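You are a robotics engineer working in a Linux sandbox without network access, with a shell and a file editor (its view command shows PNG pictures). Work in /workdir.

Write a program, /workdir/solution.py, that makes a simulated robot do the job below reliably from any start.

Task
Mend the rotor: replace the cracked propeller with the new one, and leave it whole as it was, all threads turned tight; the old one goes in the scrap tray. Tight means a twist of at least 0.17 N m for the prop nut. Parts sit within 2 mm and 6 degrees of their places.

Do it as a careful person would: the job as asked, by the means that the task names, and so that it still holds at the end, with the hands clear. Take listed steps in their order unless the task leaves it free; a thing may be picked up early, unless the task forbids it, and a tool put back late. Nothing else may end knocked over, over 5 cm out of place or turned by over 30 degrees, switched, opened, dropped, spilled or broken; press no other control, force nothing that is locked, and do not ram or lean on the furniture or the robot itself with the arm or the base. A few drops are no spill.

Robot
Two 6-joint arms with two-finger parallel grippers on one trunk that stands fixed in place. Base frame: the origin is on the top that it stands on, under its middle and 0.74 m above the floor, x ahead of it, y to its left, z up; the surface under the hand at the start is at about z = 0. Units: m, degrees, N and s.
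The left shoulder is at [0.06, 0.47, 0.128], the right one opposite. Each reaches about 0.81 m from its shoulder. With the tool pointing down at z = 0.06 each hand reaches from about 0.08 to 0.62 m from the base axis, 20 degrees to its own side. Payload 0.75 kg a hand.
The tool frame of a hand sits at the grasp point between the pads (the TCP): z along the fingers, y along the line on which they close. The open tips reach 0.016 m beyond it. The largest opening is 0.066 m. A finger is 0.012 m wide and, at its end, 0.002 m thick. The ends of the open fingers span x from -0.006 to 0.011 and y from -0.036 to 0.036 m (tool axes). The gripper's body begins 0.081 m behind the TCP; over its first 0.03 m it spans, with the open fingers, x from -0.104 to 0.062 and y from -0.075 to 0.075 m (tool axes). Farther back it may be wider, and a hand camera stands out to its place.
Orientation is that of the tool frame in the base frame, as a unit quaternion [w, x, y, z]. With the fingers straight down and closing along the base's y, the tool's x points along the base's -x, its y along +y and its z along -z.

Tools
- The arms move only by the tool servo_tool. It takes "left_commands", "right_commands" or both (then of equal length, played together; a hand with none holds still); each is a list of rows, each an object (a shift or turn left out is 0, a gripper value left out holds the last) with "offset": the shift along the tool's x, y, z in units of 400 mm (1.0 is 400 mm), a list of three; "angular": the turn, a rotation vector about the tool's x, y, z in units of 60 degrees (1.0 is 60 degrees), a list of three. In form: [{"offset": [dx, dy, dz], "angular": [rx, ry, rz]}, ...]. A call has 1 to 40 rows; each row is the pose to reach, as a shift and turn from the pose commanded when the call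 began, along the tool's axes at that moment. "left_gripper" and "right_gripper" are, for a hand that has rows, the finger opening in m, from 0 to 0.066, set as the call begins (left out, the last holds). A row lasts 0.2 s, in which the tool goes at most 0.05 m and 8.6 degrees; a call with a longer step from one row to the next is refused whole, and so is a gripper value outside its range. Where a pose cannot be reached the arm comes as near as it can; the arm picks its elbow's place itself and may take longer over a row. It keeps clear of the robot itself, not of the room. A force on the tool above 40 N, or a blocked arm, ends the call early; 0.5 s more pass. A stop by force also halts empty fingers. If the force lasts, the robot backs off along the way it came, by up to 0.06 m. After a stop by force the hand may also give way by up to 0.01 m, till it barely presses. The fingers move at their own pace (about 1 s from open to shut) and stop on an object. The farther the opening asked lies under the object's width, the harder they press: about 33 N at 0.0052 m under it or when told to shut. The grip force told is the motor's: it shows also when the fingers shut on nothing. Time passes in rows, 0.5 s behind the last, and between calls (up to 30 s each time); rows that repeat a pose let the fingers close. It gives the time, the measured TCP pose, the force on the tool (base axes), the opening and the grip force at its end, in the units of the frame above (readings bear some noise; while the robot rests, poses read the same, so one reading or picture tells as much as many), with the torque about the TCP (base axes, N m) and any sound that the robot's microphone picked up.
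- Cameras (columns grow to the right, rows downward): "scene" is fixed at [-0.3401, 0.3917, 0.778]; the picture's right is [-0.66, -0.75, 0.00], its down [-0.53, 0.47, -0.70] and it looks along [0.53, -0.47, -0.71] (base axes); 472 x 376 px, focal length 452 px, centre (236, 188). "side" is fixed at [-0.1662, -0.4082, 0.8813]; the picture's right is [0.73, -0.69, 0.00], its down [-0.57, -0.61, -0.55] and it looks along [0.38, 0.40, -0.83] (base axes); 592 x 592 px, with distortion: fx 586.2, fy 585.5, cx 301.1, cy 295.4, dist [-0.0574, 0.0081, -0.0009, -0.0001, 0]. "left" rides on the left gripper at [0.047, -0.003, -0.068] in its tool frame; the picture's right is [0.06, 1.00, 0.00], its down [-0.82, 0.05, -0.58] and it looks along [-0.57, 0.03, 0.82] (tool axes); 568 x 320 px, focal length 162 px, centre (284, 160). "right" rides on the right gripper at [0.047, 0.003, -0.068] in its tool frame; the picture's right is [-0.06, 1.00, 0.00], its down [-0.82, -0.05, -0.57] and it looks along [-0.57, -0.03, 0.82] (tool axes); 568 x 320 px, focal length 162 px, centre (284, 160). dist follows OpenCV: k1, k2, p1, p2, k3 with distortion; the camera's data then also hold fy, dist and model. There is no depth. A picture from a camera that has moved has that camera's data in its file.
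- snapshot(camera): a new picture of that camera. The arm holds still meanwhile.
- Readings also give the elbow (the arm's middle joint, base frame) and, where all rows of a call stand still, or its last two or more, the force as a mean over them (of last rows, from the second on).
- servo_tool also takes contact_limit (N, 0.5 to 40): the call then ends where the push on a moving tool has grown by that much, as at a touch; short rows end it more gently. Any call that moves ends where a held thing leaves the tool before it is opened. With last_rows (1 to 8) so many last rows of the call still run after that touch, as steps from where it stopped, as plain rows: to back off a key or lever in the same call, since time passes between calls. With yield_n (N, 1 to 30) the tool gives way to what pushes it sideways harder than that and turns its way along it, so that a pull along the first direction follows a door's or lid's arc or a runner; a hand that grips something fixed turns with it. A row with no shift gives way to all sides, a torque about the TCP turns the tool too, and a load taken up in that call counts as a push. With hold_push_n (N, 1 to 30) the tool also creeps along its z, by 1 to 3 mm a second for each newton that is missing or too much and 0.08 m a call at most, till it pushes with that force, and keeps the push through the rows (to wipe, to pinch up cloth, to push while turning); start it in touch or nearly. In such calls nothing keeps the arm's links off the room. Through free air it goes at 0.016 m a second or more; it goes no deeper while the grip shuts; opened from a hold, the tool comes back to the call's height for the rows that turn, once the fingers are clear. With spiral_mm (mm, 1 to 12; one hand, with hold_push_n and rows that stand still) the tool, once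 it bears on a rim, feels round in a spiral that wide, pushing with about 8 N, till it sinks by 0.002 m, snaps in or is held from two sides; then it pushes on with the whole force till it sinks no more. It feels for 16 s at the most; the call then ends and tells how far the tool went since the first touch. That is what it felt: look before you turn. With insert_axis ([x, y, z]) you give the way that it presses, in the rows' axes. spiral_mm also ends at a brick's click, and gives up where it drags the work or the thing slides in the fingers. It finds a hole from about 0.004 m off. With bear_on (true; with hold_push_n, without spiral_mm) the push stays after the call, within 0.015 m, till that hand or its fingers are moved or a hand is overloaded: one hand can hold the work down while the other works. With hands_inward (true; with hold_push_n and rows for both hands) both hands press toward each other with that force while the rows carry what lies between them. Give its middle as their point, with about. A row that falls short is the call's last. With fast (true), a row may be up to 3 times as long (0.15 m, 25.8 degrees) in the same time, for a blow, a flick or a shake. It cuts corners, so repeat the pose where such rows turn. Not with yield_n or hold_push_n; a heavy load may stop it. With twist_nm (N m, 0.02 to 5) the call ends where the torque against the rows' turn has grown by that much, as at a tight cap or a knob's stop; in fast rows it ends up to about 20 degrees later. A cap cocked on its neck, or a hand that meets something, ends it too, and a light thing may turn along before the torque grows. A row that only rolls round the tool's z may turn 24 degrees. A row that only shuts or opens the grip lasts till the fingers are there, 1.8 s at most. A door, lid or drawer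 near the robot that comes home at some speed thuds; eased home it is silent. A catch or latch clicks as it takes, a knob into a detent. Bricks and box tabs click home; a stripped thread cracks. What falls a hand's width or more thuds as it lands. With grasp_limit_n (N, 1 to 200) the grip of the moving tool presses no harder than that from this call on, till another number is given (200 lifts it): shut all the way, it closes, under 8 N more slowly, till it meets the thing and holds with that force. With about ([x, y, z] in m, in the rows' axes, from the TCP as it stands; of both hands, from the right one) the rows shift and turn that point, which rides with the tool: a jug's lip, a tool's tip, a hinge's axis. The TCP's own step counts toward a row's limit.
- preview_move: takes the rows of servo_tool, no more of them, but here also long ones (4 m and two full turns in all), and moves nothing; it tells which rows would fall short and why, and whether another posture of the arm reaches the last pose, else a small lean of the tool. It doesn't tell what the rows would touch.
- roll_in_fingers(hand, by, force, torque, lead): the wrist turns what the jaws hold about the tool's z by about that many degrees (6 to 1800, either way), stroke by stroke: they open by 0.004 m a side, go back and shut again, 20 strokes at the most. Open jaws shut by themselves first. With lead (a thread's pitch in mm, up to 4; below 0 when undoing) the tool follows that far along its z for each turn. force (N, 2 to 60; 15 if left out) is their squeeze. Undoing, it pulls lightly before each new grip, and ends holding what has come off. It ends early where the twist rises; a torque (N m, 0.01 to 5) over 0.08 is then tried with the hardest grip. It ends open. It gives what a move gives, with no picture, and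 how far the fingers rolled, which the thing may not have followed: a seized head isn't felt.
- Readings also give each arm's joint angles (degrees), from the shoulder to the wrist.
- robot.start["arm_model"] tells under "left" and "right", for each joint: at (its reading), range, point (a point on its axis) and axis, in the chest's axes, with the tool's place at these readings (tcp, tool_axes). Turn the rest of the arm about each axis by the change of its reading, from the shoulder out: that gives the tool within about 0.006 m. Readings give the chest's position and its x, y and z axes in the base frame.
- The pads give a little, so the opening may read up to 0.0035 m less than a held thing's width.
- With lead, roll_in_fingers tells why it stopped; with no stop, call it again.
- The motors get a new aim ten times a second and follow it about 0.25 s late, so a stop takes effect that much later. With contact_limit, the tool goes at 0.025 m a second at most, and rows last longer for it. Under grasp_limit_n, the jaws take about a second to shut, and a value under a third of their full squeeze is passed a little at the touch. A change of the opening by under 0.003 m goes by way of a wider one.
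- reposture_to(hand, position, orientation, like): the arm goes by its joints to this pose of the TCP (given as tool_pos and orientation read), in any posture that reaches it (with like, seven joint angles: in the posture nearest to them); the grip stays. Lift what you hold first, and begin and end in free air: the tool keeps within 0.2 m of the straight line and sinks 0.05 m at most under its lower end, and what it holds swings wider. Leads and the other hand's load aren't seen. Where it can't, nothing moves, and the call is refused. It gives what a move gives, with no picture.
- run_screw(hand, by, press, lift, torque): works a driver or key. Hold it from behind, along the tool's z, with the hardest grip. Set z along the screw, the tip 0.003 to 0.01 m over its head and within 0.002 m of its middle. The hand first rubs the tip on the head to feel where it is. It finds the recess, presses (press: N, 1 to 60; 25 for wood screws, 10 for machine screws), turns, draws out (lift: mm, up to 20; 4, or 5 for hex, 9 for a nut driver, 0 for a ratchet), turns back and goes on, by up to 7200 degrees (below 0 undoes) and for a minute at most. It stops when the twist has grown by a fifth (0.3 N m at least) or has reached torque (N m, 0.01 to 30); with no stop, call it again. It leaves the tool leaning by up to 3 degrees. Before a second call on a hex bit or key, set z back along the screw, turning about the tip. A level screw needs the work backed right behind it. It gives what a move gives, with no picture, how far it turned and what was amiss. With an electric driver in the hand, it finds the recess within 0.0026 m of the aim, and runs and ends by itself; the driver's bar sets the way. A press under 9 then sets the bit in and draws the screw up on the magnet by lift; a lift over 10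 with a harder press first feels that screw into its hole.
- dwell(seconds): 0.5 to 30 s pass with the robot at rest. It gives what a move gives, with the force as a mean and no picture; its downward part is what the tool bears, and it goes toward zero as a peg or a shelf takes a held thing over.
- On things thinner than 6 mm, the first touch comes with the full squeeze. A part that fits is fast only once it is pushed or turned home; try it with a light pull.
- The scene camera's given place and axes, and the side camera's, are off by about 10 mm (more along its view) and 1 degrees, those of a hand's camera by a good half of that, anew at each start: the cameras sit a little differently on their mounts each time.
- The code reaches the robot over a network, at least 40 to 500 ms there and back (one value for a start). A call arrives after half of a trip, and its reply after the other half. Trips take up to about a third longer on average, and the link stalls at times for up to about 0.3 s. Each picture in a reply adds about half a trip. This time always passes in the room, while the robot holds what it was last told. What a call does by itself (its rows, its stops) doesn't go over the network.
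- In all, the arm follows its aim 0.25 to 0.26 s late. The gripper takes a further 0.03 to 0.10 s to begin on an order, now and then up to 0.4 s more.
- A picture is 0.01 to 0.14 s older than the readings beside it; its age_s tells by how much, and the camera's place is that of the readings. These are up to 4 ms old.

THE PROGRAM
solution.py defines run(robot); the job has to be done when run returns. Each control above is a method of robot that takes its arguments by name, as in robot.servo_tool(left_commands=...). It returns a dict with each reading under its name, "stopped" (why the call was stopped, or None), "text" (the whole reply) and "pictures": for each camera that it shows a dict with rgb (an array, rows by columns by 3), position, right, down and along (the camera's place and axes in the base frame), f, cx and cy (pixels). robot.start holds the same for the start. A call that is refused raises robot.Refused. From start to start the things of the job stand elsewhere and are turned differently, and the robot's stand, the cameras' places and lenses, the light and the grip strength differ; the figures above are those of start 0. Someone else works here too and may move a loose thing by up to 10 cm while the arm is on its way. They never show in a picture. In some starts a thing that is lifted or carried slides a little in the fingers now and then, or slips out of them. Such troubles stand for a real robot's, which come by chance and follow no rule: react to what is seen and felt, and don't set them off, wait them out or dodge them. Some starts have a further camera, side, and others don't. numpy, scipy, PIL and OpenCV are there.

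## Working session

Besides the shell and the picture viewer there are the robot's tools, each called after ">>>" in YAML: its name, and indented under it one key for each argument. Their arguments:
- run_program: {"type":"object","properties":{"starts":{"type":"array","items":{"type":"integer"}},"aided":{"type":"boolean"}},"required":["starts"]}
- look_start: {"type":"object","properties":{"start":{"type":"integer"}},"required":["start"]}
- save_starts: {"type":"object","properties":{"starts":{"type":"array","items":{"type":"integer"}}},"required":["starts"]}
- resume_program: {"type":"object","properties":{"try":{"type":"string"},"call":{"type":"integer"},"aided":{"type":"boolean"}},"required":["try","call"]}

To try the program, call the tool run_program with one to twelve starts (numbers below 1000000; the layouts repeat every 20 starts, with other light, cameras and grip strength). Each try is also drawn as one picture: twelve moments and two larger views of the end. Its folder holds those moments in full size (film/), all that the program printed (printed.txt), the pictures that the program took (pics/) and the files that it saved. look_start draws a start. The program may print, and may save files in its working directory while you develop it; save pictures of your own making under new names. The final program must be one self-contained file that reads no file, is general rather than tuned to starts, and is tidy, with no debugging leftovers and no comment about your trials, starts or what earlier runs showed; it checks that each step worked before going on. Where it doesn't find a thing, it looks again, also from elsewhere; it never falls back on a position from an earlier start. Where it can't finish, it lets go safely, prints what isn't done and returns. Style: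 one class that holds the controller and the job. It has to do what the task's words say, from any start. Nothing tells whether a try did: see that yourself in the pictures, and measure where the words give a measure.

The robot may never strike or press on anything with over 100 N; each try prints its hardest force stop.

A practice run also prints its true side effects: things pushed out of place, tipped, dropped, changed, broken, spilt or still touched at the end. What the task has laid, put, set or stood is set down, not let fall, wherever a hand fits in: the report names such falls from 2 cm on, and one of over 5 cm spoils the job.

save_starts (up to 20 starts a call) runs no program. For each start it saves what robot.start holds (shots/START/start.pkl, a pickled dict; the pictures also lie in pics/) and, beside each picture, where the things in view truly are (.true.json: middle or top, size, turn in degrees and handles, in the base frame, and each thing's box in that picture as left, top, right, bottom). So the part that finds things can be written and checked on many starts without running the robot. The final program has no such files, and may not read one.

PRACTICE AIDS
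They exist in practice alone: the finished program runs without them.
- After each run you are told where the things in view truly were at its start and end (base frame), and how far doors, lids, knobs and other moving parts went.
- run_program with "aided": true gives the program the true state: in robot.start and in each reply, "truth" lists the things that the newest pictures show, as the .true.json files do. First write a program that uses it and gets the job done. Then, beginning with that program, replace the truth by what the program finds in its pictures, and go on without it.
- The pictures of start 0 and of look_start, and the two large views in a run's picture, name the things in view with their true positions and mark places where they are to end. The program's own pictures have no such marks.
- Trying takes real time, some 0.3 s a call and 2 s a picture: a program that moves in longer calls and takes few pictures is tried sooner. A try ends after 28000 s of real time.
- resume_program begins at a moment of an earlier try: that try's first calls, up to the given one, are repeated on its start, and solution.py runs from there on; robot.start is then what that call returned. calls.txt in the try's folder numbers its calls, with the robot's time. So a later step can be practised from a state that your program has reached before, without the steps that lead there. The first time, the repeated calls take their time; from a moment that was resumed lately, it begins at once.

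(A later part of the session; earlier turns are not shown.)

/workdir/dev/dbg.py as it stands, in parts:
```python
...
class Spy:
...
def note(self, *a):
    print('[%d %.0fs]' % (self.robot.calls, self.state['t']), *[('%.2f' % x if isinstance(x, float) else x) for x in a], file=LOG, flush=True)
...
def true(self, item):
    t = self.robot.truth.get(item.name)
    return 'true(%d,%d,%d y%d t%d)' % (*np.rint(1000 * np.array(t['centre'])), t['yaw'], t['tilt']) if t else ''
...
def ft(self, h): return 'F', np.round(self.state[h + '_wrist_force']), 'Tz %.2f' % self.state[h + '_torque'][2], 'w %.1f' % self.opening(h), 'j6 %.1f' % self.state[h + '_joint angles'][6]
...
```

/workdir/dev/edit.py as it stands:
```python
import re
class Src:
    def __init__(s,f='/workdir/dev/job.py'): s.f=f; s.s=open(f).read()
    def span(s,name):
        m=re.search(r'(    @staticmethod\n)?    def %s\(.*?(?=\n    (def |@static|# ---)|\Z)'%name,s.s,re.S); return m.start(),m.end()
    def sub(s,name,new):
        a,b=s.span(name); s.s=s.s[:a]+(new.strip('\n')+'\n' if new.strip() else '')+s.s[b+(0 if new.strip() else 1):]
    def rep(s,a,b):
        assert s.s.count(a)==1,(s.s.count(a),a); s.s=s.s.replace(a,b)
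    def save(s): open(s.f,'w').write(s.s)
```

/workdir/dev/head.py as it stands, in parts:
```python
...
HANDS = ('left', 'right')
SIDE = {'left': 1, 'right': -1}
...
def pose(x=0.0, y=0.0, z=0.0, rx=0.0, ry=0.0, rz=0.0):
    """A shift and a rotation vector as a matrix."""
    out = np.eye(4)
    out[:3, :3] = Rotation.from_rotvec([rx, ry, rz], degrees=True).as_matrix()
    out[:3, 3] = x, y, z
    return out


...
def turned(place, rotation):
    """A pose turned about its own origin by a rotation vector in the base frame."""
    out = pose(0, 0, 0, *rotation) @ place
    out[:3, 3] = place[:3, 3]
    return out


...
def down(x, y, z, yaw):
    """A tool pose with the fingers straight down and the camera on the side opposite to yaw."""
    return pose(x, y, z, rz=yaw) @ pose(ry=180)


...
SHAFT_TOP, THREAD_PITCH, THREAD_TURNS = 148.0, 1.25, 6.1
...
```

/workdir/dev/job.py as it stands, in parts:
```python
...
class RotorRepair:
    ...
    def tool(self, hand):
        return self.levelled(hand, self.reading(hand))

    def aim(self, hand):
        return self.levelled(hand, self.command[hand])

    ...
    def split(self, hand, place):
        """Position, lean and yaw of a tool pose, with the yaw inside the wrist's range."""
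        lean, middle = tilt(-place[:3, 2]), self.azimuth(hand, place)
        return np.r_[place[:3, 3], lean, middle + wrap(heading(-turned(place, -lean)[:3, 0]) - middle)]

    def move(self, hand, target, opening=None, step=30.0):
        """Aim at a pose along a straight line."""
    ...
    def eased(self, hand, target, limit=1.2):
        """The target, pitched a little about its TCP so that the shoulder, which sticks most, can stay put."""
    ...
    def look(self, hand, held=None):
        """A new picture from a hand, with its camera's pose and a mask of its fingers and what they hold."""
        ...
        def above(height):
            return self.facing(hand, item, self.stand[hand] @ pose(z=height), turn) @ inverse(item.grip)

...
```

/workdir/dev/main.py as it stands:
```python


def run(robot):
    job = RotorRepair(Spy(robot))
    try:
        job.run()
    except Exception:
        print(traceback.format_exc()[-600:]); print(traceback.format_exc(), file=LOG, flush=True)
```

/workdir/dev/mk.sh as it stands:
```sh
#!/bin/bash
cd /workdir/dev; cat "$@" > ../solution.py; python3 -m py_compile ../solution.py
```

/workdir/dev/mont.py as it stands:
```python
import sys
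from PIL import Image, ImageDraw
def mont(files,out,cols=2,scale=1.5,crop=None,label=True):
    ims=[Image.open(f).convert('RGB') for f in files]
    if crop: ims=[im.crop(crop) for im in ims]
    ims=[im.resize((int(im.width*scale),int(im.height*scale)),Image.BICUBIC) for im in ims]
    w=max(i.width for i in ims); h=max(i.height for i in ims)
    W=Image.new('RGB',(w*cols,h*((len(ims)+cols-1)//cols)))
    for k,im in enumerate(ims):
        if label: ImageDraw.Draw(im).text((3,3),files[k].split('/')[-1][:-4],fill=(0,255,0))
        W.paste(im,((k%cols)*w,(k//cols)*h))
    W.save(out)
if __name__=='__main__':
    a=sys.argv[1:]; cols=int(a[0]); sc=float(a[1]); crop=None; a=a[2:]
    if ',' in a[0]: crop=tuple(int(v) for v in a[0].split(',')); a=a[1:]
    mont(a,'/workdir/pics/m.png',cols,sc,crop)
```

View /workdir/pics/m.png

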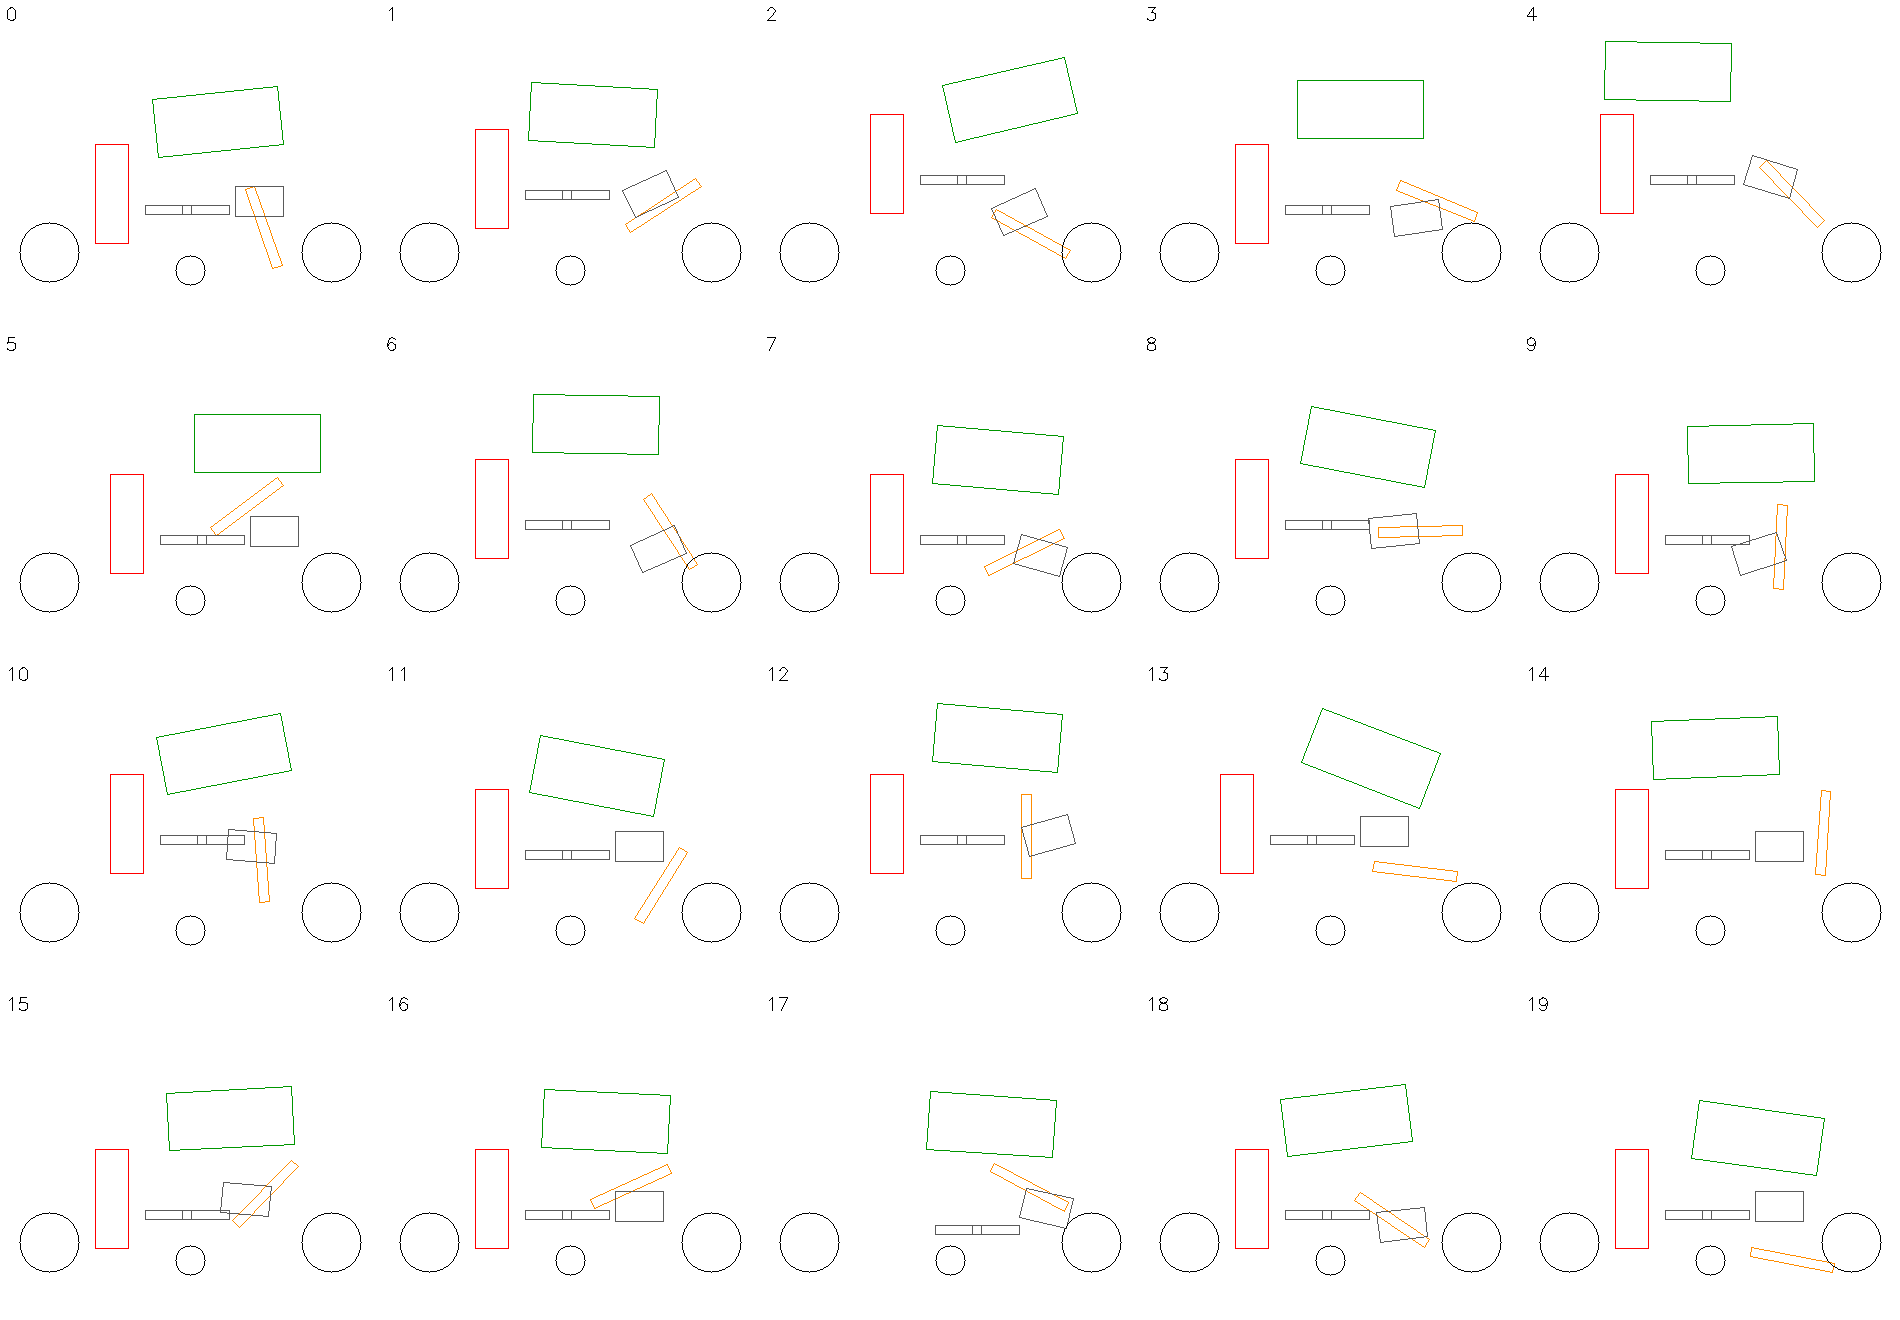

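```bash
cd /workdir/dev; python3 - <<'EOF'
from edit import Src
S=Src()
S.sub('settle','''
    def settle(self, hand, target, across=0.6, along=1.5, stride=12.0, tries=18):
        """Correct the aim until the soft arm really reads the pose; give up where something is in the way."""
        gain, before = 0.7, None
        self.trace = []  # DEV
        for _ in range(tries):
            miss = self.miss(hand, self.eased(hand, target))
            self.trace.append('%.1f/%.1f/%.1f' % (np.hypot(*miss[:2]), miss[2], np.linalg.norm(miss[3:])))  # DEV
            if np.hypot(*miss[:2]) < across and abs(miss[2]) < along and np.linalg.norm(miss[3:]) < 0.7 + across / 2:
                self.note('  settle', hand, *self.trace)
                return True
            if np.linalg.norm(self.state[hand + '_wrist_force']) > 24 or abs(self.miss(hand, self.aim(hand))[2]) > 45:
                break
            stuck = before is not None and abs(miss[2]) > along and abs(miss[2] - before) < 0.5
            gain, before = min(1.5 * gain, 2.0) if stuck else 0.7, miss[2]
            shift = np.clip(-miss[:3] * (0.7, 0.7, gain), -stride, stride)
            self.move(hand, pose(*shift) @ turned(self.aim(hand), -0.7 * miss[3:]))
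        self.note('  UNSETTLED', hand, *self.trace, *self.ft(hand))
        return False
''')
S.rep("self.settle(hand, above(SHAFT_TOP + 4), 0.5, 2.0)","self.settle(hand, above(SHAFT_TOP + 6), 0.6, 3.5)")
S.rep("self.settle(hand, target, 0.8, 1.2)","self.settle(hand, target, 0.9, 1.7)")
S.rep("31, 9, 125, 3.0, 3.0","31, 9, 125, 2.2, 3.0")
S.rep("33, 13, 112, 4.5, 3.0","33, 13, 112, 3.8, 3.0")
S.rep("33, 13, 112, 3.5, 3.0","33, 13, 112, 2.5, 3.0")
S.save()
EOF
./mk.sh head.py job.py dbg.py main.py
```

```text
(no output)
```

>>> run_program:
  starts: [1,2,3]
  aided: true

```text
start 1: the program ran to its end; ended at 507 s after 335 calls; force stops 0; side effects: none; picture: runs/017_start1/film.png
truly, at the start (base frame, m): new propeller middle [0.215, -0.311, 0.012], turned -57.0 degrees; prop washer middle [0.25, 0.01, 0.13], turned -90.0 degrees; prop nut middle [0.25, 0.01, 0.144], turned -90.0 degrees; cracked propeller middle [0.25, 0.01, 0.119], turned -90.0 degrees; scrap tray top [0.305, 0.26, 0.004], turned -90.0 degrees; leaflet middle [0.516, -0.077, 0.133], turned -93.0 degrees; peg board middle [0.254, -0.269, 0.008], turned -65.0 degrees; scrap tray middle [0.305, 0.26, 0.014], turned -90.0 degrees
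truly, at the end (base frame, m): new propeller middle [0.25, 0.01, 0.119], turned -90.0 degrees; prop washer middle [0.25, 0.01, 0.13], turned -32.0 degrees; prop nut middle [0.25, 0.01, 0.144], turned -61.0 degrees; cracked propeller middle [0.305, 0.255, 0.011], turned 0.0 degrees; scrap tray top [0.305, 0.26, 0.004], turned -90.0 degrees; peg board middle [0.254, -0.269, 0.008], turned -65.0 degrees; scrap tray middle [0.305, 0.26, 0.014], turned -90.0 degrees

start 2: the program ran to its end; ended at 357 s after 214 calls; force stops 0; side effects: none; picture: runs/017_start2/film.png
truly, at the start (base frame, m): new propeller middle [0.12, -0.27, 0.007], turned 61.0 degrees; prop washer middle [0.3, -0.04, 0.13], turned -90.0 degrees; prop nut middle [0.3, -0.04, 0.144], turned -90.0 degrees; cracked propeller middle [0.3, -0.04, 0.119], turned -90.0 degrees; scrap tray top [0.355, 0.21, 0.004], turned -90.0 degrees; peg board middle [0.192, -0.231, 0.008], turned -66.0 degrees; leaflet middle [0.567, -0.2, 0.133], turned -77.0 degrees; scrap tray middle [0.355, 0.21, 0.014], turned -90.0 degrees
truly, at the end (base frame, m): new propeller middle [0.431, -0.119, 0.007], turned 107.0 degrees; prop washer middle [0.385, -0.431, 0.005], turned -143.0 degrees; prop nut middle [0.311, -0.43, 0.01], turned 93.0 degrees; cracked propeller middle [0.357, 0.207, 0.011], turned -1.0 degrees; scrap tray top [0.355, 0.21, 0.004], turned -90.0 degrees; peg board middle [0.192, -0.231, 0.008], turned -66.0 degrees; scrap tray middle [0.355, 0.21, 0.014], turned -90.0 degrees; leaflet middle [0.567, -0.2, 0.133], turned -77.0 degrees
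Traceback (most recent call last):
  File "solution.py", line 868, in run
    job.run()
    ~~~~~~~^^
  File "solution.py", line 821, in run
    raise RuntimeError('gave up')
RuntimeError: gave up

start 3: the program ran to its end; ended at 578 s after 314 calls; force stops 0; side effects: none; picture: runs/017_start3/film.png
truly, at the start (base frame, m): new propeller middle [0.229, -0.357, 0.013], turned 68.0 degrees; prop washer middle [0.2, 0.01, 0.13], turned -90.0 degrees; prop nut middle [0.2, 0.01, 0.144], turned -90.0 degrees; cracked propeller middle [0.2, 0.01, 0.119], turned -90.0 degrees; scrap tray top [0.255, 0.26, 0.004], turned -90.0 degrees; scrap tray middle [0.255, 0.26, 0.014], turned -90.0 degrees; leaflet middle [0.534, -0.101, 0.133], turned -90.0 degrees; peg board middle [0.173, -0.288, 0.008], turned -82.0 degrees
truly, at the end (base frame, m): new propeller middle [0.2, 0.01, 0.119], turned 90.0 degrees; prop washer middle [0.2, 0.01, 0.13], turned -87.0 degrees; prop nut middle [0.2, 0.01, 0.144], turned -46.0 degrees; cracked propeller middle [0.253, 0.256, 0.011], turned -3.0 degrees; scrap tray top [0.255, 0.26, 0.004], turned -90.0 degrees; peg board middle [0.172, -0.289, 0.008], turned -82.0 degrees; scrap tray middle [0.255, 0.26, 0.014], turned -90.0 degrees
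```

```bash
cd /workdir; sed -n '/fit_nut/,$p' runs/017_start1/log.txt | grep -v '  level\| lean \|settle' | cut -c1-250; echo; sed -n '/fit_prop/,$p' runs/017_start2/log.txt | grep -v '  level\|  settle' | cut -c1-250 | head -32; echo; sed -n '/fit_nut/,$p' runs/017_start3/log.txt | grep 'turned\|tighten\|TEXT\|inspect\|pushed' | cut -c1-200
```

```text
[240 344s] ===== fit_nut
[242 345s] stand left v039 [252.54  11.26 136.83  -0.01  -0.02   2.11] 0.86 [0.   0.76 0.   0.   0.6  0.7  0.94 0.   0.   0.84 0.   1.   0.   0.98]
[246 351s] spot prop nut v040 [316.01 434.93  -0.23   1.35   0.66   0.28] 1.00 true(315,433,10 y-163 t0)
[248 353s] part prop nut v041 [316.23 434.23  -2.72   0.     0.06  -0.  ] 0.99 [1.   0.99] true(315,433,10 y-163 t0)
[250 354s] part prop nut v042 [315.85 434.01  -2.23  -0.     0.13  -0.03] 0.93 [1.   0.92] true(315,433,10 y-163 t0)
[256 360s]   seized prop nut [ 0.1  -0.11  1.03 -0.26 -1.56 -0.17] F [-1.  1.  4.] Tz 0.03 w 27.7 j6 1.8
[261 368s] grip prop nut v043 [-0.14 -0.01  0.49 -0.74  0.02  0.04] 0.78 [1.   0.68] true(251,9,176 y-63 t2)
[263 369s]   over [ -0.05   0.7  157.44   0.69   0.53   0.6 ] true(251,10,168 y-63 t2) v044
[265 374s]   pushed [ -0.73   0.92 140.84   0.36   0.21   0.6 ] F [  5. -10.  11.] Tz 0.03 w 27.7 j6 160.3 true(250,10,151 y-63 t0) v045
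[267 385s]   turned 139.14 F [-2.  6. -2.] Tz 0.06 w 27.5 j6 -159.1 true(250,10,150 y-25 t0) v046
[279 399s]   seized prop nut [-0.54  0.34  1.56  0.89  0.4  -0.1 ] F [ 5. -9.  0.] Tz -0.01 w 27.8 j6 160.4
[281 407s]   turned 139.02 F [-0.  0.  2.] Tz 0.04 w 27.8 j6 -158.9 true(250,10,149 y17 t0) v047
[286 415s]   seized prop nut [-0.34 -1.46  0.97 -1.2  -0.46 -0.  ] F [-4.  7. -1.] Tz -0.01 w 27.2 j6 160.4
[288 423s]   turned 137.61 F [-1. -1.  6.] Tz 0.03 w 27.2 j6 -158.9 true(250,10,148 y57 t0) v048
[292 431s]   seized prop nut [-0.64 -0.66  0.98 -0.88 -0.29 -0.  ] F [-4. 10. -1.] Tz 0.05 w 27.9 j6 160.5
[294 438s]   turned 136.89 F [ 2. -3.  8.] Tz 0.04 w 27.9 j6 -158.7 true(250,10,147 y97 t0) v049
[299 447s]   seized prop nut [-0.64  0.04 -0.31 -0.64 -0.21  0.16] F [-4. 10.  1.] Tz 0.01 w 27.8 j6 160.6
[301 454s]   turned 135.88 F [1. 0. 2.] Tz 0.05 w 27.3 j6 -158.6 true(250,10,146 y141 t0) v050
[305 462s]   seized prop nut [-0.44 -0.36 -1.1  -0.39 -0.28  0.16] F [ 0. -0. -1.] Tz 0.01 w 27.0 j6 160.7
[307 469s]   turned 134.97 F [ 2. -5.  5.] Tz 0.02 w 27.0 j6 -158.6 true(250,10,145 y-179 t0) v051
[311 476s]   seized prop nut [-0.54  0.24 -1.19 -0.16 -0.04 -0.25] F [-4.  7. -1.] Tz 0.02 w 27.7 j6 160.2
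   [312] TEXT stopped in row 25 (left hand): the torque grew by the amount asked; the commanded pose is now the measured one
[313 482s]   turned 134.36 F [-0.  4.  0.] Tz -0.24 w 27.7 j6 -71.9 true(250,10,144 y-50 t0) v052
[314 483s]   tighten 134.36 F [ 3. -6.  5.] Tz 0.08 w 27.7 j6 -71.7 true(250,10,144 y-50 t0)
[315 484s]   tighten 134.36 F [-1.  0.  0.] Tz 0.25 w 27.7 j6 -73.4 true(250,10,144 y-52 t0)
[316 485s]   tighten 134.36 F [-1.  0. -0.] Tz 0.28 w 27.7 j6 -75.4 true(250,10,144 y-54 t0)
[317 486s]   tighten 134.46 F [-3.  5. -2.] Tz 0.29 w 27.7 j6 -77.3 true(250,10,144 y-54 t0)
[318 487s]   tighten 134.36 F [ 2. -4.  3.] Tz 0.25 w 27.6 j6 -79.3 true(250,10,144 y-54 t0)
[319 487s]   tighten 134.36 F [ 2. -4.  3.] Tz 0.19 w 27.5 j6 -81.4 true(250,10,144 y-54 t0)
[320 488s]   tighten 134.26 F [ 3. -4.  4.] Tz 0.14 w 27.2 j6 -83.8 true(250,10,144 y-54 t0)
[321 489s]   tighten 134.26 F [-1.  0.  0.] Tz 0.23 w 27.1 j6 -85.5 true(250,10,144 y-54 t0)
[322 490s]   tighten 134.26 F [-0.  0.  1.] Tz 0.28 w 27.1 j6 -87.3 true(250,10,144 y-54 t0)
[323 491s]   tighten 134.26 F [-3.  6.  0.] Tz 0.25 w 27.0 j6 -89.0 true(250,10,144 y-55 t0)
[324 492s]   tighten 134.26 F [-2.  5. -0.] Tz 0.32 w 27.0 j6 -91.1 true(250,10,144 y-57 t0)
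[325 492s]   tighten 134.26 F [-4.  9. -1.] Tz 0.33 w 27.0 j6 -92.7 true(250,10,144 y-58 t0)
[326 493s]   tighten 134.26 F [-4.  8. -0.] Tz 0.33 w 27.0 j6 -94.7 true(250,10,144 y-59 t0)
[327 494s]   tighten 134.26 F [-3.  6. -1.] Tz 0.35 w 27.0 j6 -96.9 true(250,10,144 y-61 t0)
[333 502s] stand left v053 [252.66  11.14 136.76   0.06   0.03   2.19] 0.87 [0.98 0.8  0.   0.   0.   0.   0.61 0.7  0.91 0.   0.   0.85 0.   1.   0.   1.  ]
[333 502s] inspect prop nut v053 [ -0.04  -0.06 132.95  -0.09   0.03   0.31] 0.88 [0.88] true(250,10,144 y-61 t0)

[156 275s] ===== fit_propeller
[159 280s] stand right v021 [297.56 -35.07 138.98   0.01   0.1   -0.9 ] 0.97 [0.   0.   0.   0.92 0.   1.   0.   1.  ]
[163 286s] spot new propeller v022 [ 116.59 -264.22   -0.73    2.4    -3.8   150.09] 0.88 true(120,-270,7 y61 t3)
[163 286s] lean new propeller 0
[165 288s] part new propeller v023 [ 117.73 -265.42    1.88   -0.58   -3.3   150.25] 0.86 [1.   1.   1.   0.   0.   0.8  0.71 0.99] true(120,-270,7 y61 t3)
[167 290s] part new propeller v024 [ 116.86 -264.87    0.39   -1.07   -3.72  150.22] 0.88 [1.   1.   1.   0.   0.   0.86 0.73 0.99] true(120,-270,7 y61 t3)
[173 298s]   seized new propeller [ 0.53 -0.34  0.48  1.15 -0.55 -0.05] F [ 0. -0.  8.] Tz 0.01 w 31.7 j6 17.1
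[175 300s] grip new propeller v025 [-0.03 -0.22 -4.66  2.75  0.2   0.25] 0.71 [0.77 1.   1.   0.   0.   0.53 0.97 0.5 ] true(119,-277,39 y61 t4)
[180 308s] grip new propeller v026 [ 0.39  7.6   3.4  32.01 -3.33 -2.6 ] 0.48 [0.   0.33 0.12 0.   0.   0.02 0.91 0.3 ] true(302,-39,177 y88 t32)
   [181] TEXT right hand out of reach, approached as far as the arm can: row 3 (row 3: joint 5 at its end (1 is at the shoulder); short by 0.003 m and 5.0 degrees)
   [182] TEXT right hand out of reach, approached as far as the arm can: row 1 (row 1: joint 5 at its end (1 is at the shoulder); short by 0.002 m and 5.0 degrees)
   [183] TEXT right hand out of reach, approached as far as the arm can: row 1 (row 1: joint 5 at its end (1 is at the shoulder); short by 0.002 m and 4.0 degrees)
   [184] TEXT right hand out of reach, approached as far as the arm can: row 1 (row 1: joint 5 at its end (1 is at the shoulder); short by 0.002 m and 4.0 degrees)
   [185] TEXT right hand out of reach, approached as far as the arm can: row 1 (row 1: joint 5 at its end (1 is at the shoulder); short by 0.003 m and 4.0 degrees)
   [186] TEXT right hand out of reach, approached as far as the arm can: row 1 (row 1: joint 5 at its end (1 is at the shoulder); short by 0.003 m and 4.0 degrees)
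   [187] TEXT right hand out of reach, approached as far as the arm can: row 1 (row 1: joint 5 at its end (1 is at the shoulder); short by 0.002 m and 4.0 degrees)
   [188] TEXT right hand out of reach, approached as far as the arm can: row 1 (row 1: joint 5 at its end (1 is at the shoulder); short by 0.004 m and 4.0 degrees)
   [189] TEXT right hand out of reach, approached as far as the arm can: row 1 (row 1: joint 5 at its end (1 is at the shoulder); short by 0.003 m and 4.0 degrees)
   [190] TEXT right hand out of reach, approached as far as the arm can: row 1 (row 1: joint 5 at its end (1 is at the shoulder); short by 0.004 m and 3.0 degrees)
   [191] TEXT right hand out of reach, approached as far as the arm can: row 1 (row 1: joint 5 at its end (1 is at the shoulder); short by 0.004 m and 3.0 degrees)
   [192] TEXT right hand out of reach, approached as far as the arm can: row 1 (row 1: joint 5 at its end (1 is at the shoulder); short by 0.004 m and 3.0 degrees)
[192 323s]   UNSETTLED right 4.2/20.9/30.4 1.6/7.8/15.2 2.2/-3.2/13.2 2.7/-1.6/13.4 4.1/-6.6/12.1 4.5/-4.9/12.0 3.4/-0.4/12.8 7.1/-6.3/11.1 6.6/-4.0/11.5 9.1/-7.0/10.3 9.6/-5.0/10.4 10.4/-6.9/9.7 10.4/-6.7/9.6 F [ 1.  2. -2.] Tz 0.12 w 31.9 j6 -30.3
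[193 323s]   over [ -1.78  -6.57 146.17  10.6   -1.73  -0.58] true(298,-51,153 y89 t13) v027
   [194] TEXT right hand out of reach, approached as far as the arm can: row 2 (row 2: joint 5 at its end (1 is at the shoulder); short by 0.0 m and 0.0 degrees)
[195 325s]   pushed [ -1.91  -7.37 147.87  10.6   -1.89  -0.53] F [ -4. -10.  -5.] Tz 0.12 w 31.9 j6 -30.3 true(298,-51,155 y89 t13) v028
   [196] TEXT right hand out of reach, approached as far as the arm can: row 10 (row 10: joint 5 at its end (1 is at the shoulder); short by 0.0 m and 0.0 degrees) | the right tool went since the first touch: [0.0129, -0.0187, -0.0376] | stopped in r
[197 335s]   spiral [  9.55 -29.58 107.13   3.91   0.55  -4.7 ] F [ 6. 12.  2.] Tz -0.05 w 32.0 j6 -28.2 true(309,-71,118 y80 t37) v029 
the right tool went since the first touch: [0.0129, -0.0187, -0.0376]
chest position: [-0.0001, -0.0, 0.128]
chest axes: [[1.0, 0.0, 0.0], [0.0, 1.0, 0.0], [0.0, 0.0, 1.0]]
stopped in row 10 (right hand): it sank and bears again, or is held from two sides; the commanded pose is now the measured one
   [201] TEXT right hand out of reach, approached as far as the arm can: row 1 (row 1: joint 5 at its end (1 is at the shoulder); short by 0.008 m and 0.0 degrees)

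[247 431s]   pushed [ -0.06   0.01 139.3   -0.71  -0.39   0.03] F [ 1. -2. 16.] Tz 0.00 w 27.0 j6 158.4 true(200,10,151 y-45 t0) v044
[249 441s]   turned 137.70 F [ 1. -2. 16.] Tz 0.01 w 27.0 j6 -161.3 true(200,10,150 y-4 t0) v045
[257 460s]   turned 139.12 F [-4. 10. -0.] Tz 0.07 w 27.8 j6 -161.2 true(200,10,149 y35 t0) v046
[264 477s]   turned 138.61 F [ 0. -2. -0.] Tz 0.07 w 27.7 j6 -160.9 true(200,10,148 y77 t0) v047
[270 493s]   turned 137.30 F [-2.  1.  2.] Tz 0.01 w 27.0 j6 -161.0 true(200,10,147 y116 t0) v048
[278 512s]   turned 136.69 F [ 0. -2.  1.] Tz 0.02 w 27.6 j6 -161.0 true(200,10,146 y155 t0) v049
[285 530s]   turned 135.57 F [-0.  0.  0.] Tz 0.00 w 27.4 j6 -161.2 true(200,10,145 y-162 t0) v050
   [291] TEXT stopped in row 25 (left hand): the torque grew by the amount asked; the commanded pose is now the measured one
[292 547s]   turned 134.57 F [ 0.  2. -1.] Tz -0.23 w 26.9 j6 -70.9 true(200,10,144 y-34 t0) v051
[293 549s]   tighten 134.57 F [-3. 10. -3.] Tz 0.17 w 27.2 j6 -70.7 true(200,10,144 y-33 t0)
[294 550s]   tighten 134.58 F [ 0. -2.  4.] Tz 0.25 w 27.2 j6 -72.4 true(200,10,144 y-35 t0)
[295 551s]   tighten 134.57 F [-1.  0.  0.] Tz 0.31 w 27.2 j6 -74.2 true(200,10,144 y-37 t0)
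[296 552s]   tighten 134.57 F [-1. -2.  5.] Tz 0.34 w 27.2 j6 -76.0 true(200,10,144 y-38 t0)
[297 554s]   tighten 134.57 F [ 0. -2.  2.] Tz 0.34 w 27.2 j6 -78.1 true(200,10,144 y-40 t0)
[298 555s]   tighten 134.57 F [ 1. -5.  5.] Tz 0.35 w 27.2 j6 -80.3 true(200,10,144 y-43 t0)
[299 556s]   tighten 134.57 F [ 0. -4.  2.] Tz 0.33 w 27.2 j6 -82.0 true(200,10,144 y-44 t0)
[300 557s]   tighten 134.57 F [ 0. -2.  3.] Tz 0.35 w 27.2 j6 -84.2 true(200,10,144 y-46 t0)
[301 558s]   tighten 134.57 F [-1.  2.  1.] Tz 0.52 w 27.2 j6 -85.7 true(200,10,144 y-46 t0)
[302 559s]   tighten 134.57 F [-0. -1.  3.] Tz 0.56 w 27.3 j6 -87.1 true(200,10,144 y-46 t0)
[303 560s]   tighten 134.57 F [ 0. -1.  2.] Tz 0.52 w 27.3 j6 -89.3 true(200,10,144 y-46 t0)
[304 562s]   tighten 134.57 F [-0.  3.  1.] Tz 0.52 w 27.8 j6 -91.5 true(200,10,144 y-46 t0)
[305 563s]   tighten 134.47 F [ 2. -4.  4.] Tz 0.48 w 27.6 j6 -93.6 true(200,10,144 y-46 t0)
[306 564s]   tighten 134.47 F [ 3. -4.  4.] Tz 0.40 w 27.7 j6 -96.0 true(200,10,144 y-46 t0)
[312 572s] inspect prop nut v052 [  0.02   0.01 133.76  -0.    -0.01  -0.33] 0.89 [0.89] true(200,10,144 y-46 t0)
```

```bash
cd /workdir; python3 dev/mont.py 3 1 runs/017_start2/v02[1456].png runs/017_start1/v04[34].png;  grep -n '^17[3-9] \|^180 ' runs/017_start2/text.txt | cut -c1-200; grep -h '\] grip' runs/01[67]_*/log.txt | cut -c1-120
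```

```text
173:173 servo_tool {'right_gripper': 0.0} 298.0 [ 118.4 -263.4   19.5] F [ 0. -0.  8.] T [-0.25  0.13  0.01] w 31.7 []
174:174 servo_tool {} 299.7 [ 117.  -269.4   55.4] F [ 0.  2. -6.] T [ 0.26 -0.07  0.  ] w 31.6 []
175:175 snapshot {'camera': 'right'} None ['taken']
176:176 servo_tool {} 303.0 [ 189.6 -266.2  216.9] F [-4. -4. -4.] T [ 0.17 -0.1   0.  ] w 31.9 []
177:177 servo_tool {} 304.6 [ 189.7 -265.5  217.8] F [-1. -3. -3.] T [ 0.16 -0.03 -0.02] w 31.9 []
178:178 servo_tool {} 307.3 [298.6 -34.6 201.8] F [ -6. -10.  -5.] T [ 0.15 -0.01  0.01] w 31.9 []
179:179 servo_tool {} 308.4 [299.7 -31.2 192.6] F [2. 2. 2.] T [-0.15  0.17  0.  ] w 31.9 []
180:180 snapshot {'camera': 'right'} None ['taken']
[112 171s] grip prop nut v015 [ 0.02  1.    0.03 -1.24  0.03  0.01] 0.98 [1.   0.96] true(199,9,171 y-71 t0)
[147 218s] grip prop washer v017 [-0.16 -0.53 -1.04  1.36 -0.72  0.16] 0.89 [0.83 0.91] true(201,9,169 y-87 t1)
[188 273s] grip cracked propeller v020 [ 0.02  0.11 -1.9   0.25 -0.32  0.03] 0.77 [0.76 1.   1.   0.   0.   0.29 0.   0.
[219 316s] grip new propeller v025 [-0.12  0.01 -0.14 -0.05 -0.08  0.01] 0.67 [0.81 1.   0.88 0.   0.   0.5  0.98 0.48] 
[224 325s] grip new propeller v026 [-0.07 -0.54  0.77 -0.32  0.24  0.03] 0.70 [0.78 1.   0.88 0.   0.   0.53 0.96 0.57] 
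[90 142s] grip prop nut v015 [-0.    0.6  -0.1  -1.4  -0.35  0.01] 0.91 [1.   0.87] true(251,8,172 y-61 t1)
[118 178s] grip prop washer v017 [-0.16 -0.25 -0.95  1.44  0.72  0.03] 0.89 [0.74 0.95] true(249,10,170 y-90 t0)
[76 130s] grip prop nut v015 [-0.09  1.6  -0.23 -1.65  0.1   0.04] 0.91 [1.   0.87] true(250,9,173 y-62 t0)
[103 164s] grip prop washer v017 [ 0.03  0.39 -1.43  2.65 -0.33 -0.12] 0.87 [0.8 0.9] true(249,10,167 y-32 t0)
[138 209s] grip cracked propeller v020 [ 0.05 -0.07  0.33  0.56 -0.23 -0.03] 0.64 [1.   1.   1.   0.   0.   0.37 0.   0.
[181 263s] grip new propeller v025 [-0.47  0.73 -0.71  0.25 -1.22  4.74] 0.58 [0.77 1.   1.   0.   0.   0.4  0.5  0.55] 
[186 271s] grip new propeller v026 [-0.13 -0.2   0.38  0.55  0.43  0.23] 0.68 [0.73 1.   1.   0.   0.   0.57 0.92 0.57] 
[227 330s] grip prop washer v035 [-0.12  0.75  0.24  2.84  0.15 -0.08] 0.91 [0.78 0.97] true(254,9,172 y-31 t1)
[261 368s] grip prop nut v043 [-0.14 -0.01  0.49 -0.74  0.02  0.04] 0.78 [1.   0.68] true(251,9,176 y-63 t2)
[81 155s] grip prop nut v015 [ 0.13  0.28 -0.18 -1.09 -0.6  -0.05] 0.93 [1.   0.89] true(300,-39,172 y-54 t1)
[109 199s] grip prop washer v017 [-0.04  0.24 -0.81  1.56  0.03 -0.08] 0.91 [0.9  0.92] true(299,-40,168 y-90 t1)
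[143 253s] grip cracked propeller v020 [ 0.04  0.81 -0.75  0.16 -0.12  0.32] 0.85 [1.   1.   1.   0.   0.   0.46 0.   0.
[175 300s] grip new propeller v025 [-0.03 -0.22 -4.66  2.75  0.2   0.25] 0.71 [0.77 1.   1.   0.   0.   0.53 0.97 0.5 ] 
[180 308s] grip new propeller v026 [ 0.39  7.6   3.4  32.01 -3.33 -2.6 ] 0.48 [0.   0.33 0.12 0.   0.   0.02 0.91 0.3 ] 
[78 159s] grip prop nut v015 [-0.04 -0.63  0.07 -1.11 -0.03 -0.25] 0.93 [0.96 0.91] true(200,10,171 y-57 t0)
[105 202s] grip prop washer v017 [-0.03 -0.68 -0.26 -1.92 -0.35 -0.04] 0.87 [0.8 0.9] true(201,10,163 y-89 t2)
[138 257s] grip cracked propeller v020 [-0.04  0.55 -0.4   0.17  0.21  1.16] 0.60 [0.77 0.75 1.   0.   0.   0.25 0.15 0.
[168 305s] grip new propeller v025 [ 0.21  0.15 -1.35 -0.25 -0.62 -0.6 ] 0.83 [0.81 1.   1.   0.   0.   0.39 0.96 0.89] 
[173 314s] grip new propeller v026 [ 0.02 -0.15 -2.78  0.53 -0.22 -0.11] 0.75 [0.8  1.   1.   0.   0.   0.56 0.96 0.66] 
[209 372s] grip prop washer v034 [-0.08  0.81 -4.19  1.15 -0.24 -0.06] 0.91 [0.86 0.94] true(203,12,172 y-87 t0)
[240 420s] grip prop nut v042 [ 0.01  0.36 -1.13 -0.66  0.18  0.12] 0.95 [0.99 0.92] true(201,11,182 y-45 t1)
```

View /workdir/pics/m.png

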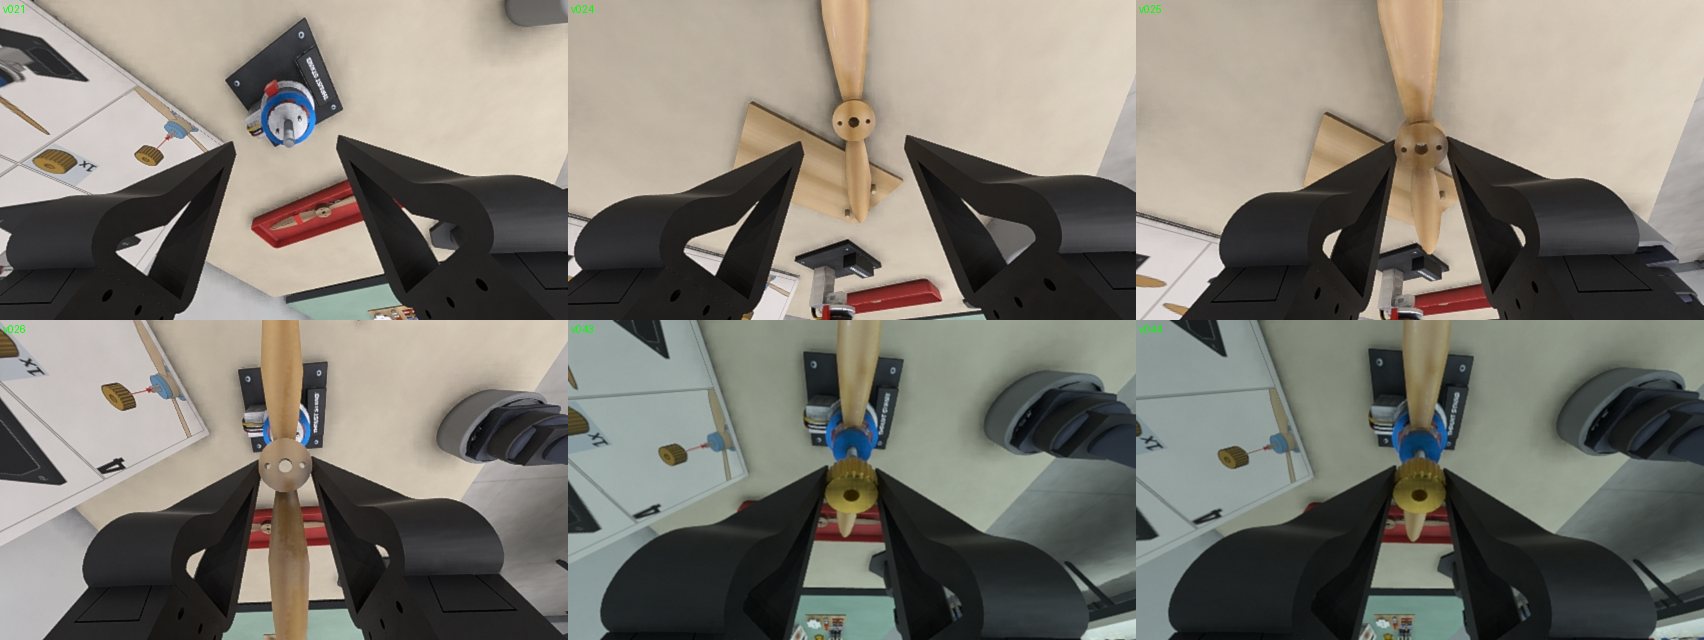

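```bash
cd /workdir; ls runs/017_start2/film; python3 dev/mont.py 3 1.3 runs/013_start39/v00[68].png runs/012_start22/v008.png runs/012_start22/v009.png runs/012_start26/v008.png runs/013_start39/v009.png; cp pics/m.png pics/m2.png; ls shots/2/pics shots/6/pics shots/19/pics; python3 dev/mont.py 3 1.3 shots/2/pics/000_scene.png shots/6/pics/000_scene.png shots/19/pics/000_scene.png
```

```text
00_0s.png
01_20s.png
02_45s.png
03_66s.png
04_90s.png
05_109s.png
06_140s.png
07_173s.png
08_217s.png
09_256s.png
10_316s.png
11_357s.png
shots/19/pics:
000_left.json
000_left.png
000_left.true.json
000_right.json
000_right.png
000_right.true.json
000_scene.json
000_scene.png
000_scene.true.json
000_side.json
000_side.png
000_side.true.json

shots/2/pics:
000_left.json
000_left.png
000_left.true.json
000_right.json
000_right.png
000_right.true.json
000_scene.json
000_scene.png
000_scene.true.json
000_side.json
000_side.png
000_side.true.json

shots/6/pics:
000_left.json
000_left.png
000_left.true.json
000_right.json
000_right.png
000_right.true.json
000_scene.json
000_scene.png
000_scene.true.json
000_side.json
000_side.png
000_side.true.json
```

View /workdir/pics/m.png

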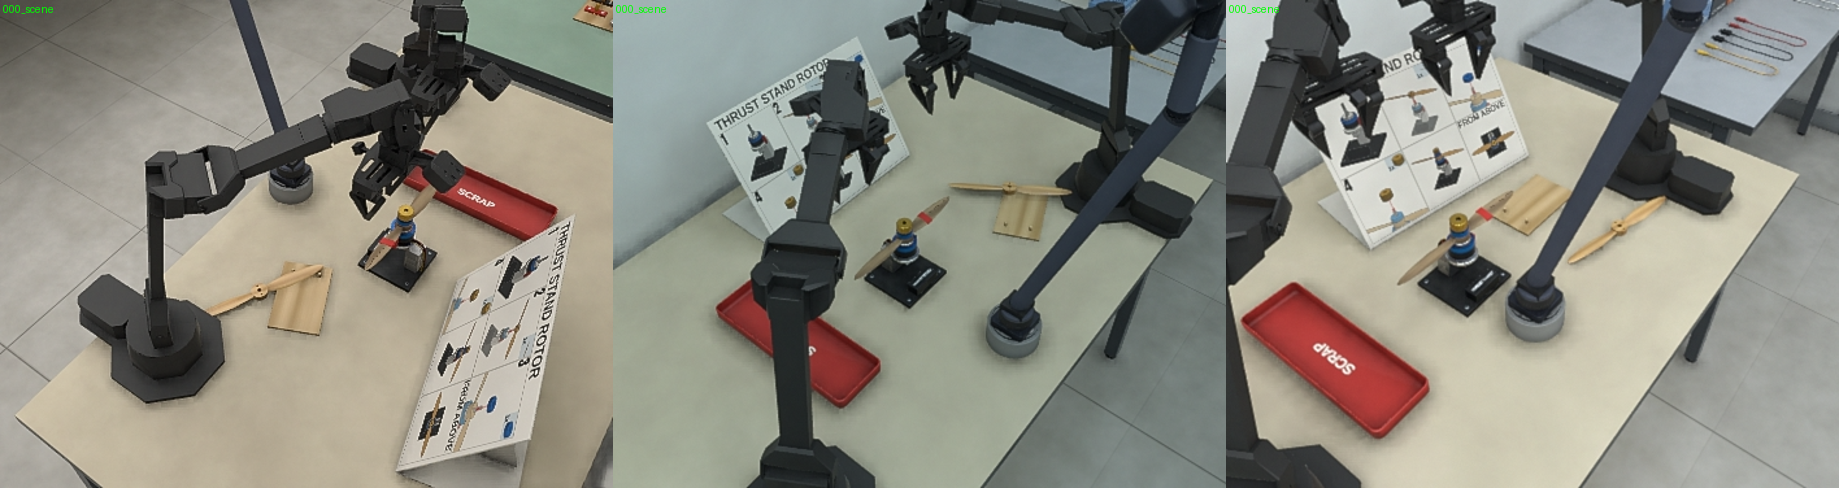

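View /workdir/pics/m2.png

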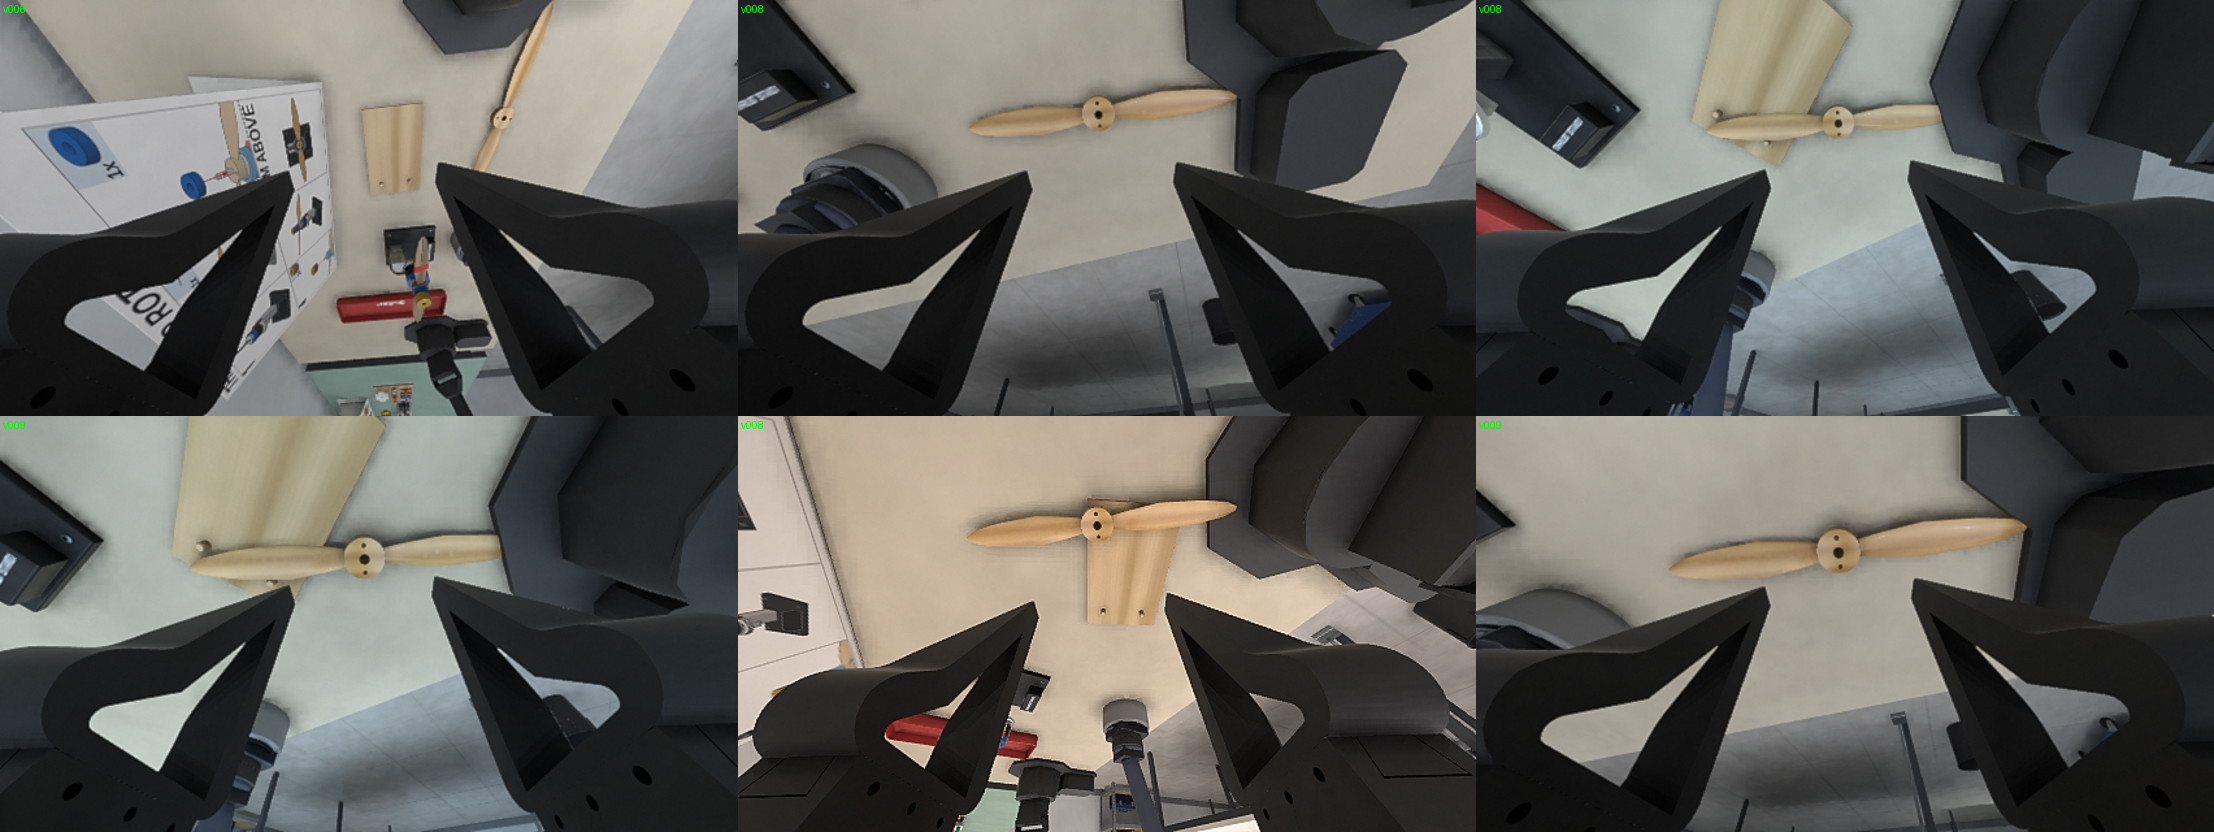

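```bash
cd /workdir/dev; cat > resume.py <<'EOF'


def resumed(robot):
    spy = Spy(robot); st = dict(robot.start); spy.start = st
    st.setdefault('arm_model', {h: {'point': [None, [0.06, SIDE[h] * 0.47, 0.0]]} for h in HANDS})
    cam = dict(position=[0, 0, 0], right=[1, 0, 0], down=[0, 1, 0], along=[0, 0, 1])
    st['pictures'] = {h: cam for h in HANDS}
    return RotorRepair(spy)
EOF
cat > x1.py <<'EOF'


def run(robot):
    j = resumed(robot); h = 'right'
    A = j.tool(h); a = j.split(h, A); a[2] += 8
    for b in (np.r_[190, -270, 220, 0, 0, 0, a[6]], np.r_[190, -270, 220, 0, 0, 0, 90], np.r_[300, -36, 205, 0, 0, 0, 90]):
        for p in np.linspace(a, b, 7)[1:]:
            try: j.move(h, pose(*p[:6]) @ down(0, 0, 0, p[6]))
            except RuntimeError as e: j.note(e); return
            j.note(j.tool(h)[:3, 3], *j.ft(h), j.look(h).name, j.true(j.new))
        a = b
EOF
./mk.sh head.py job.py dbg.py resume.py x1.py
```

```text
(no output)
```

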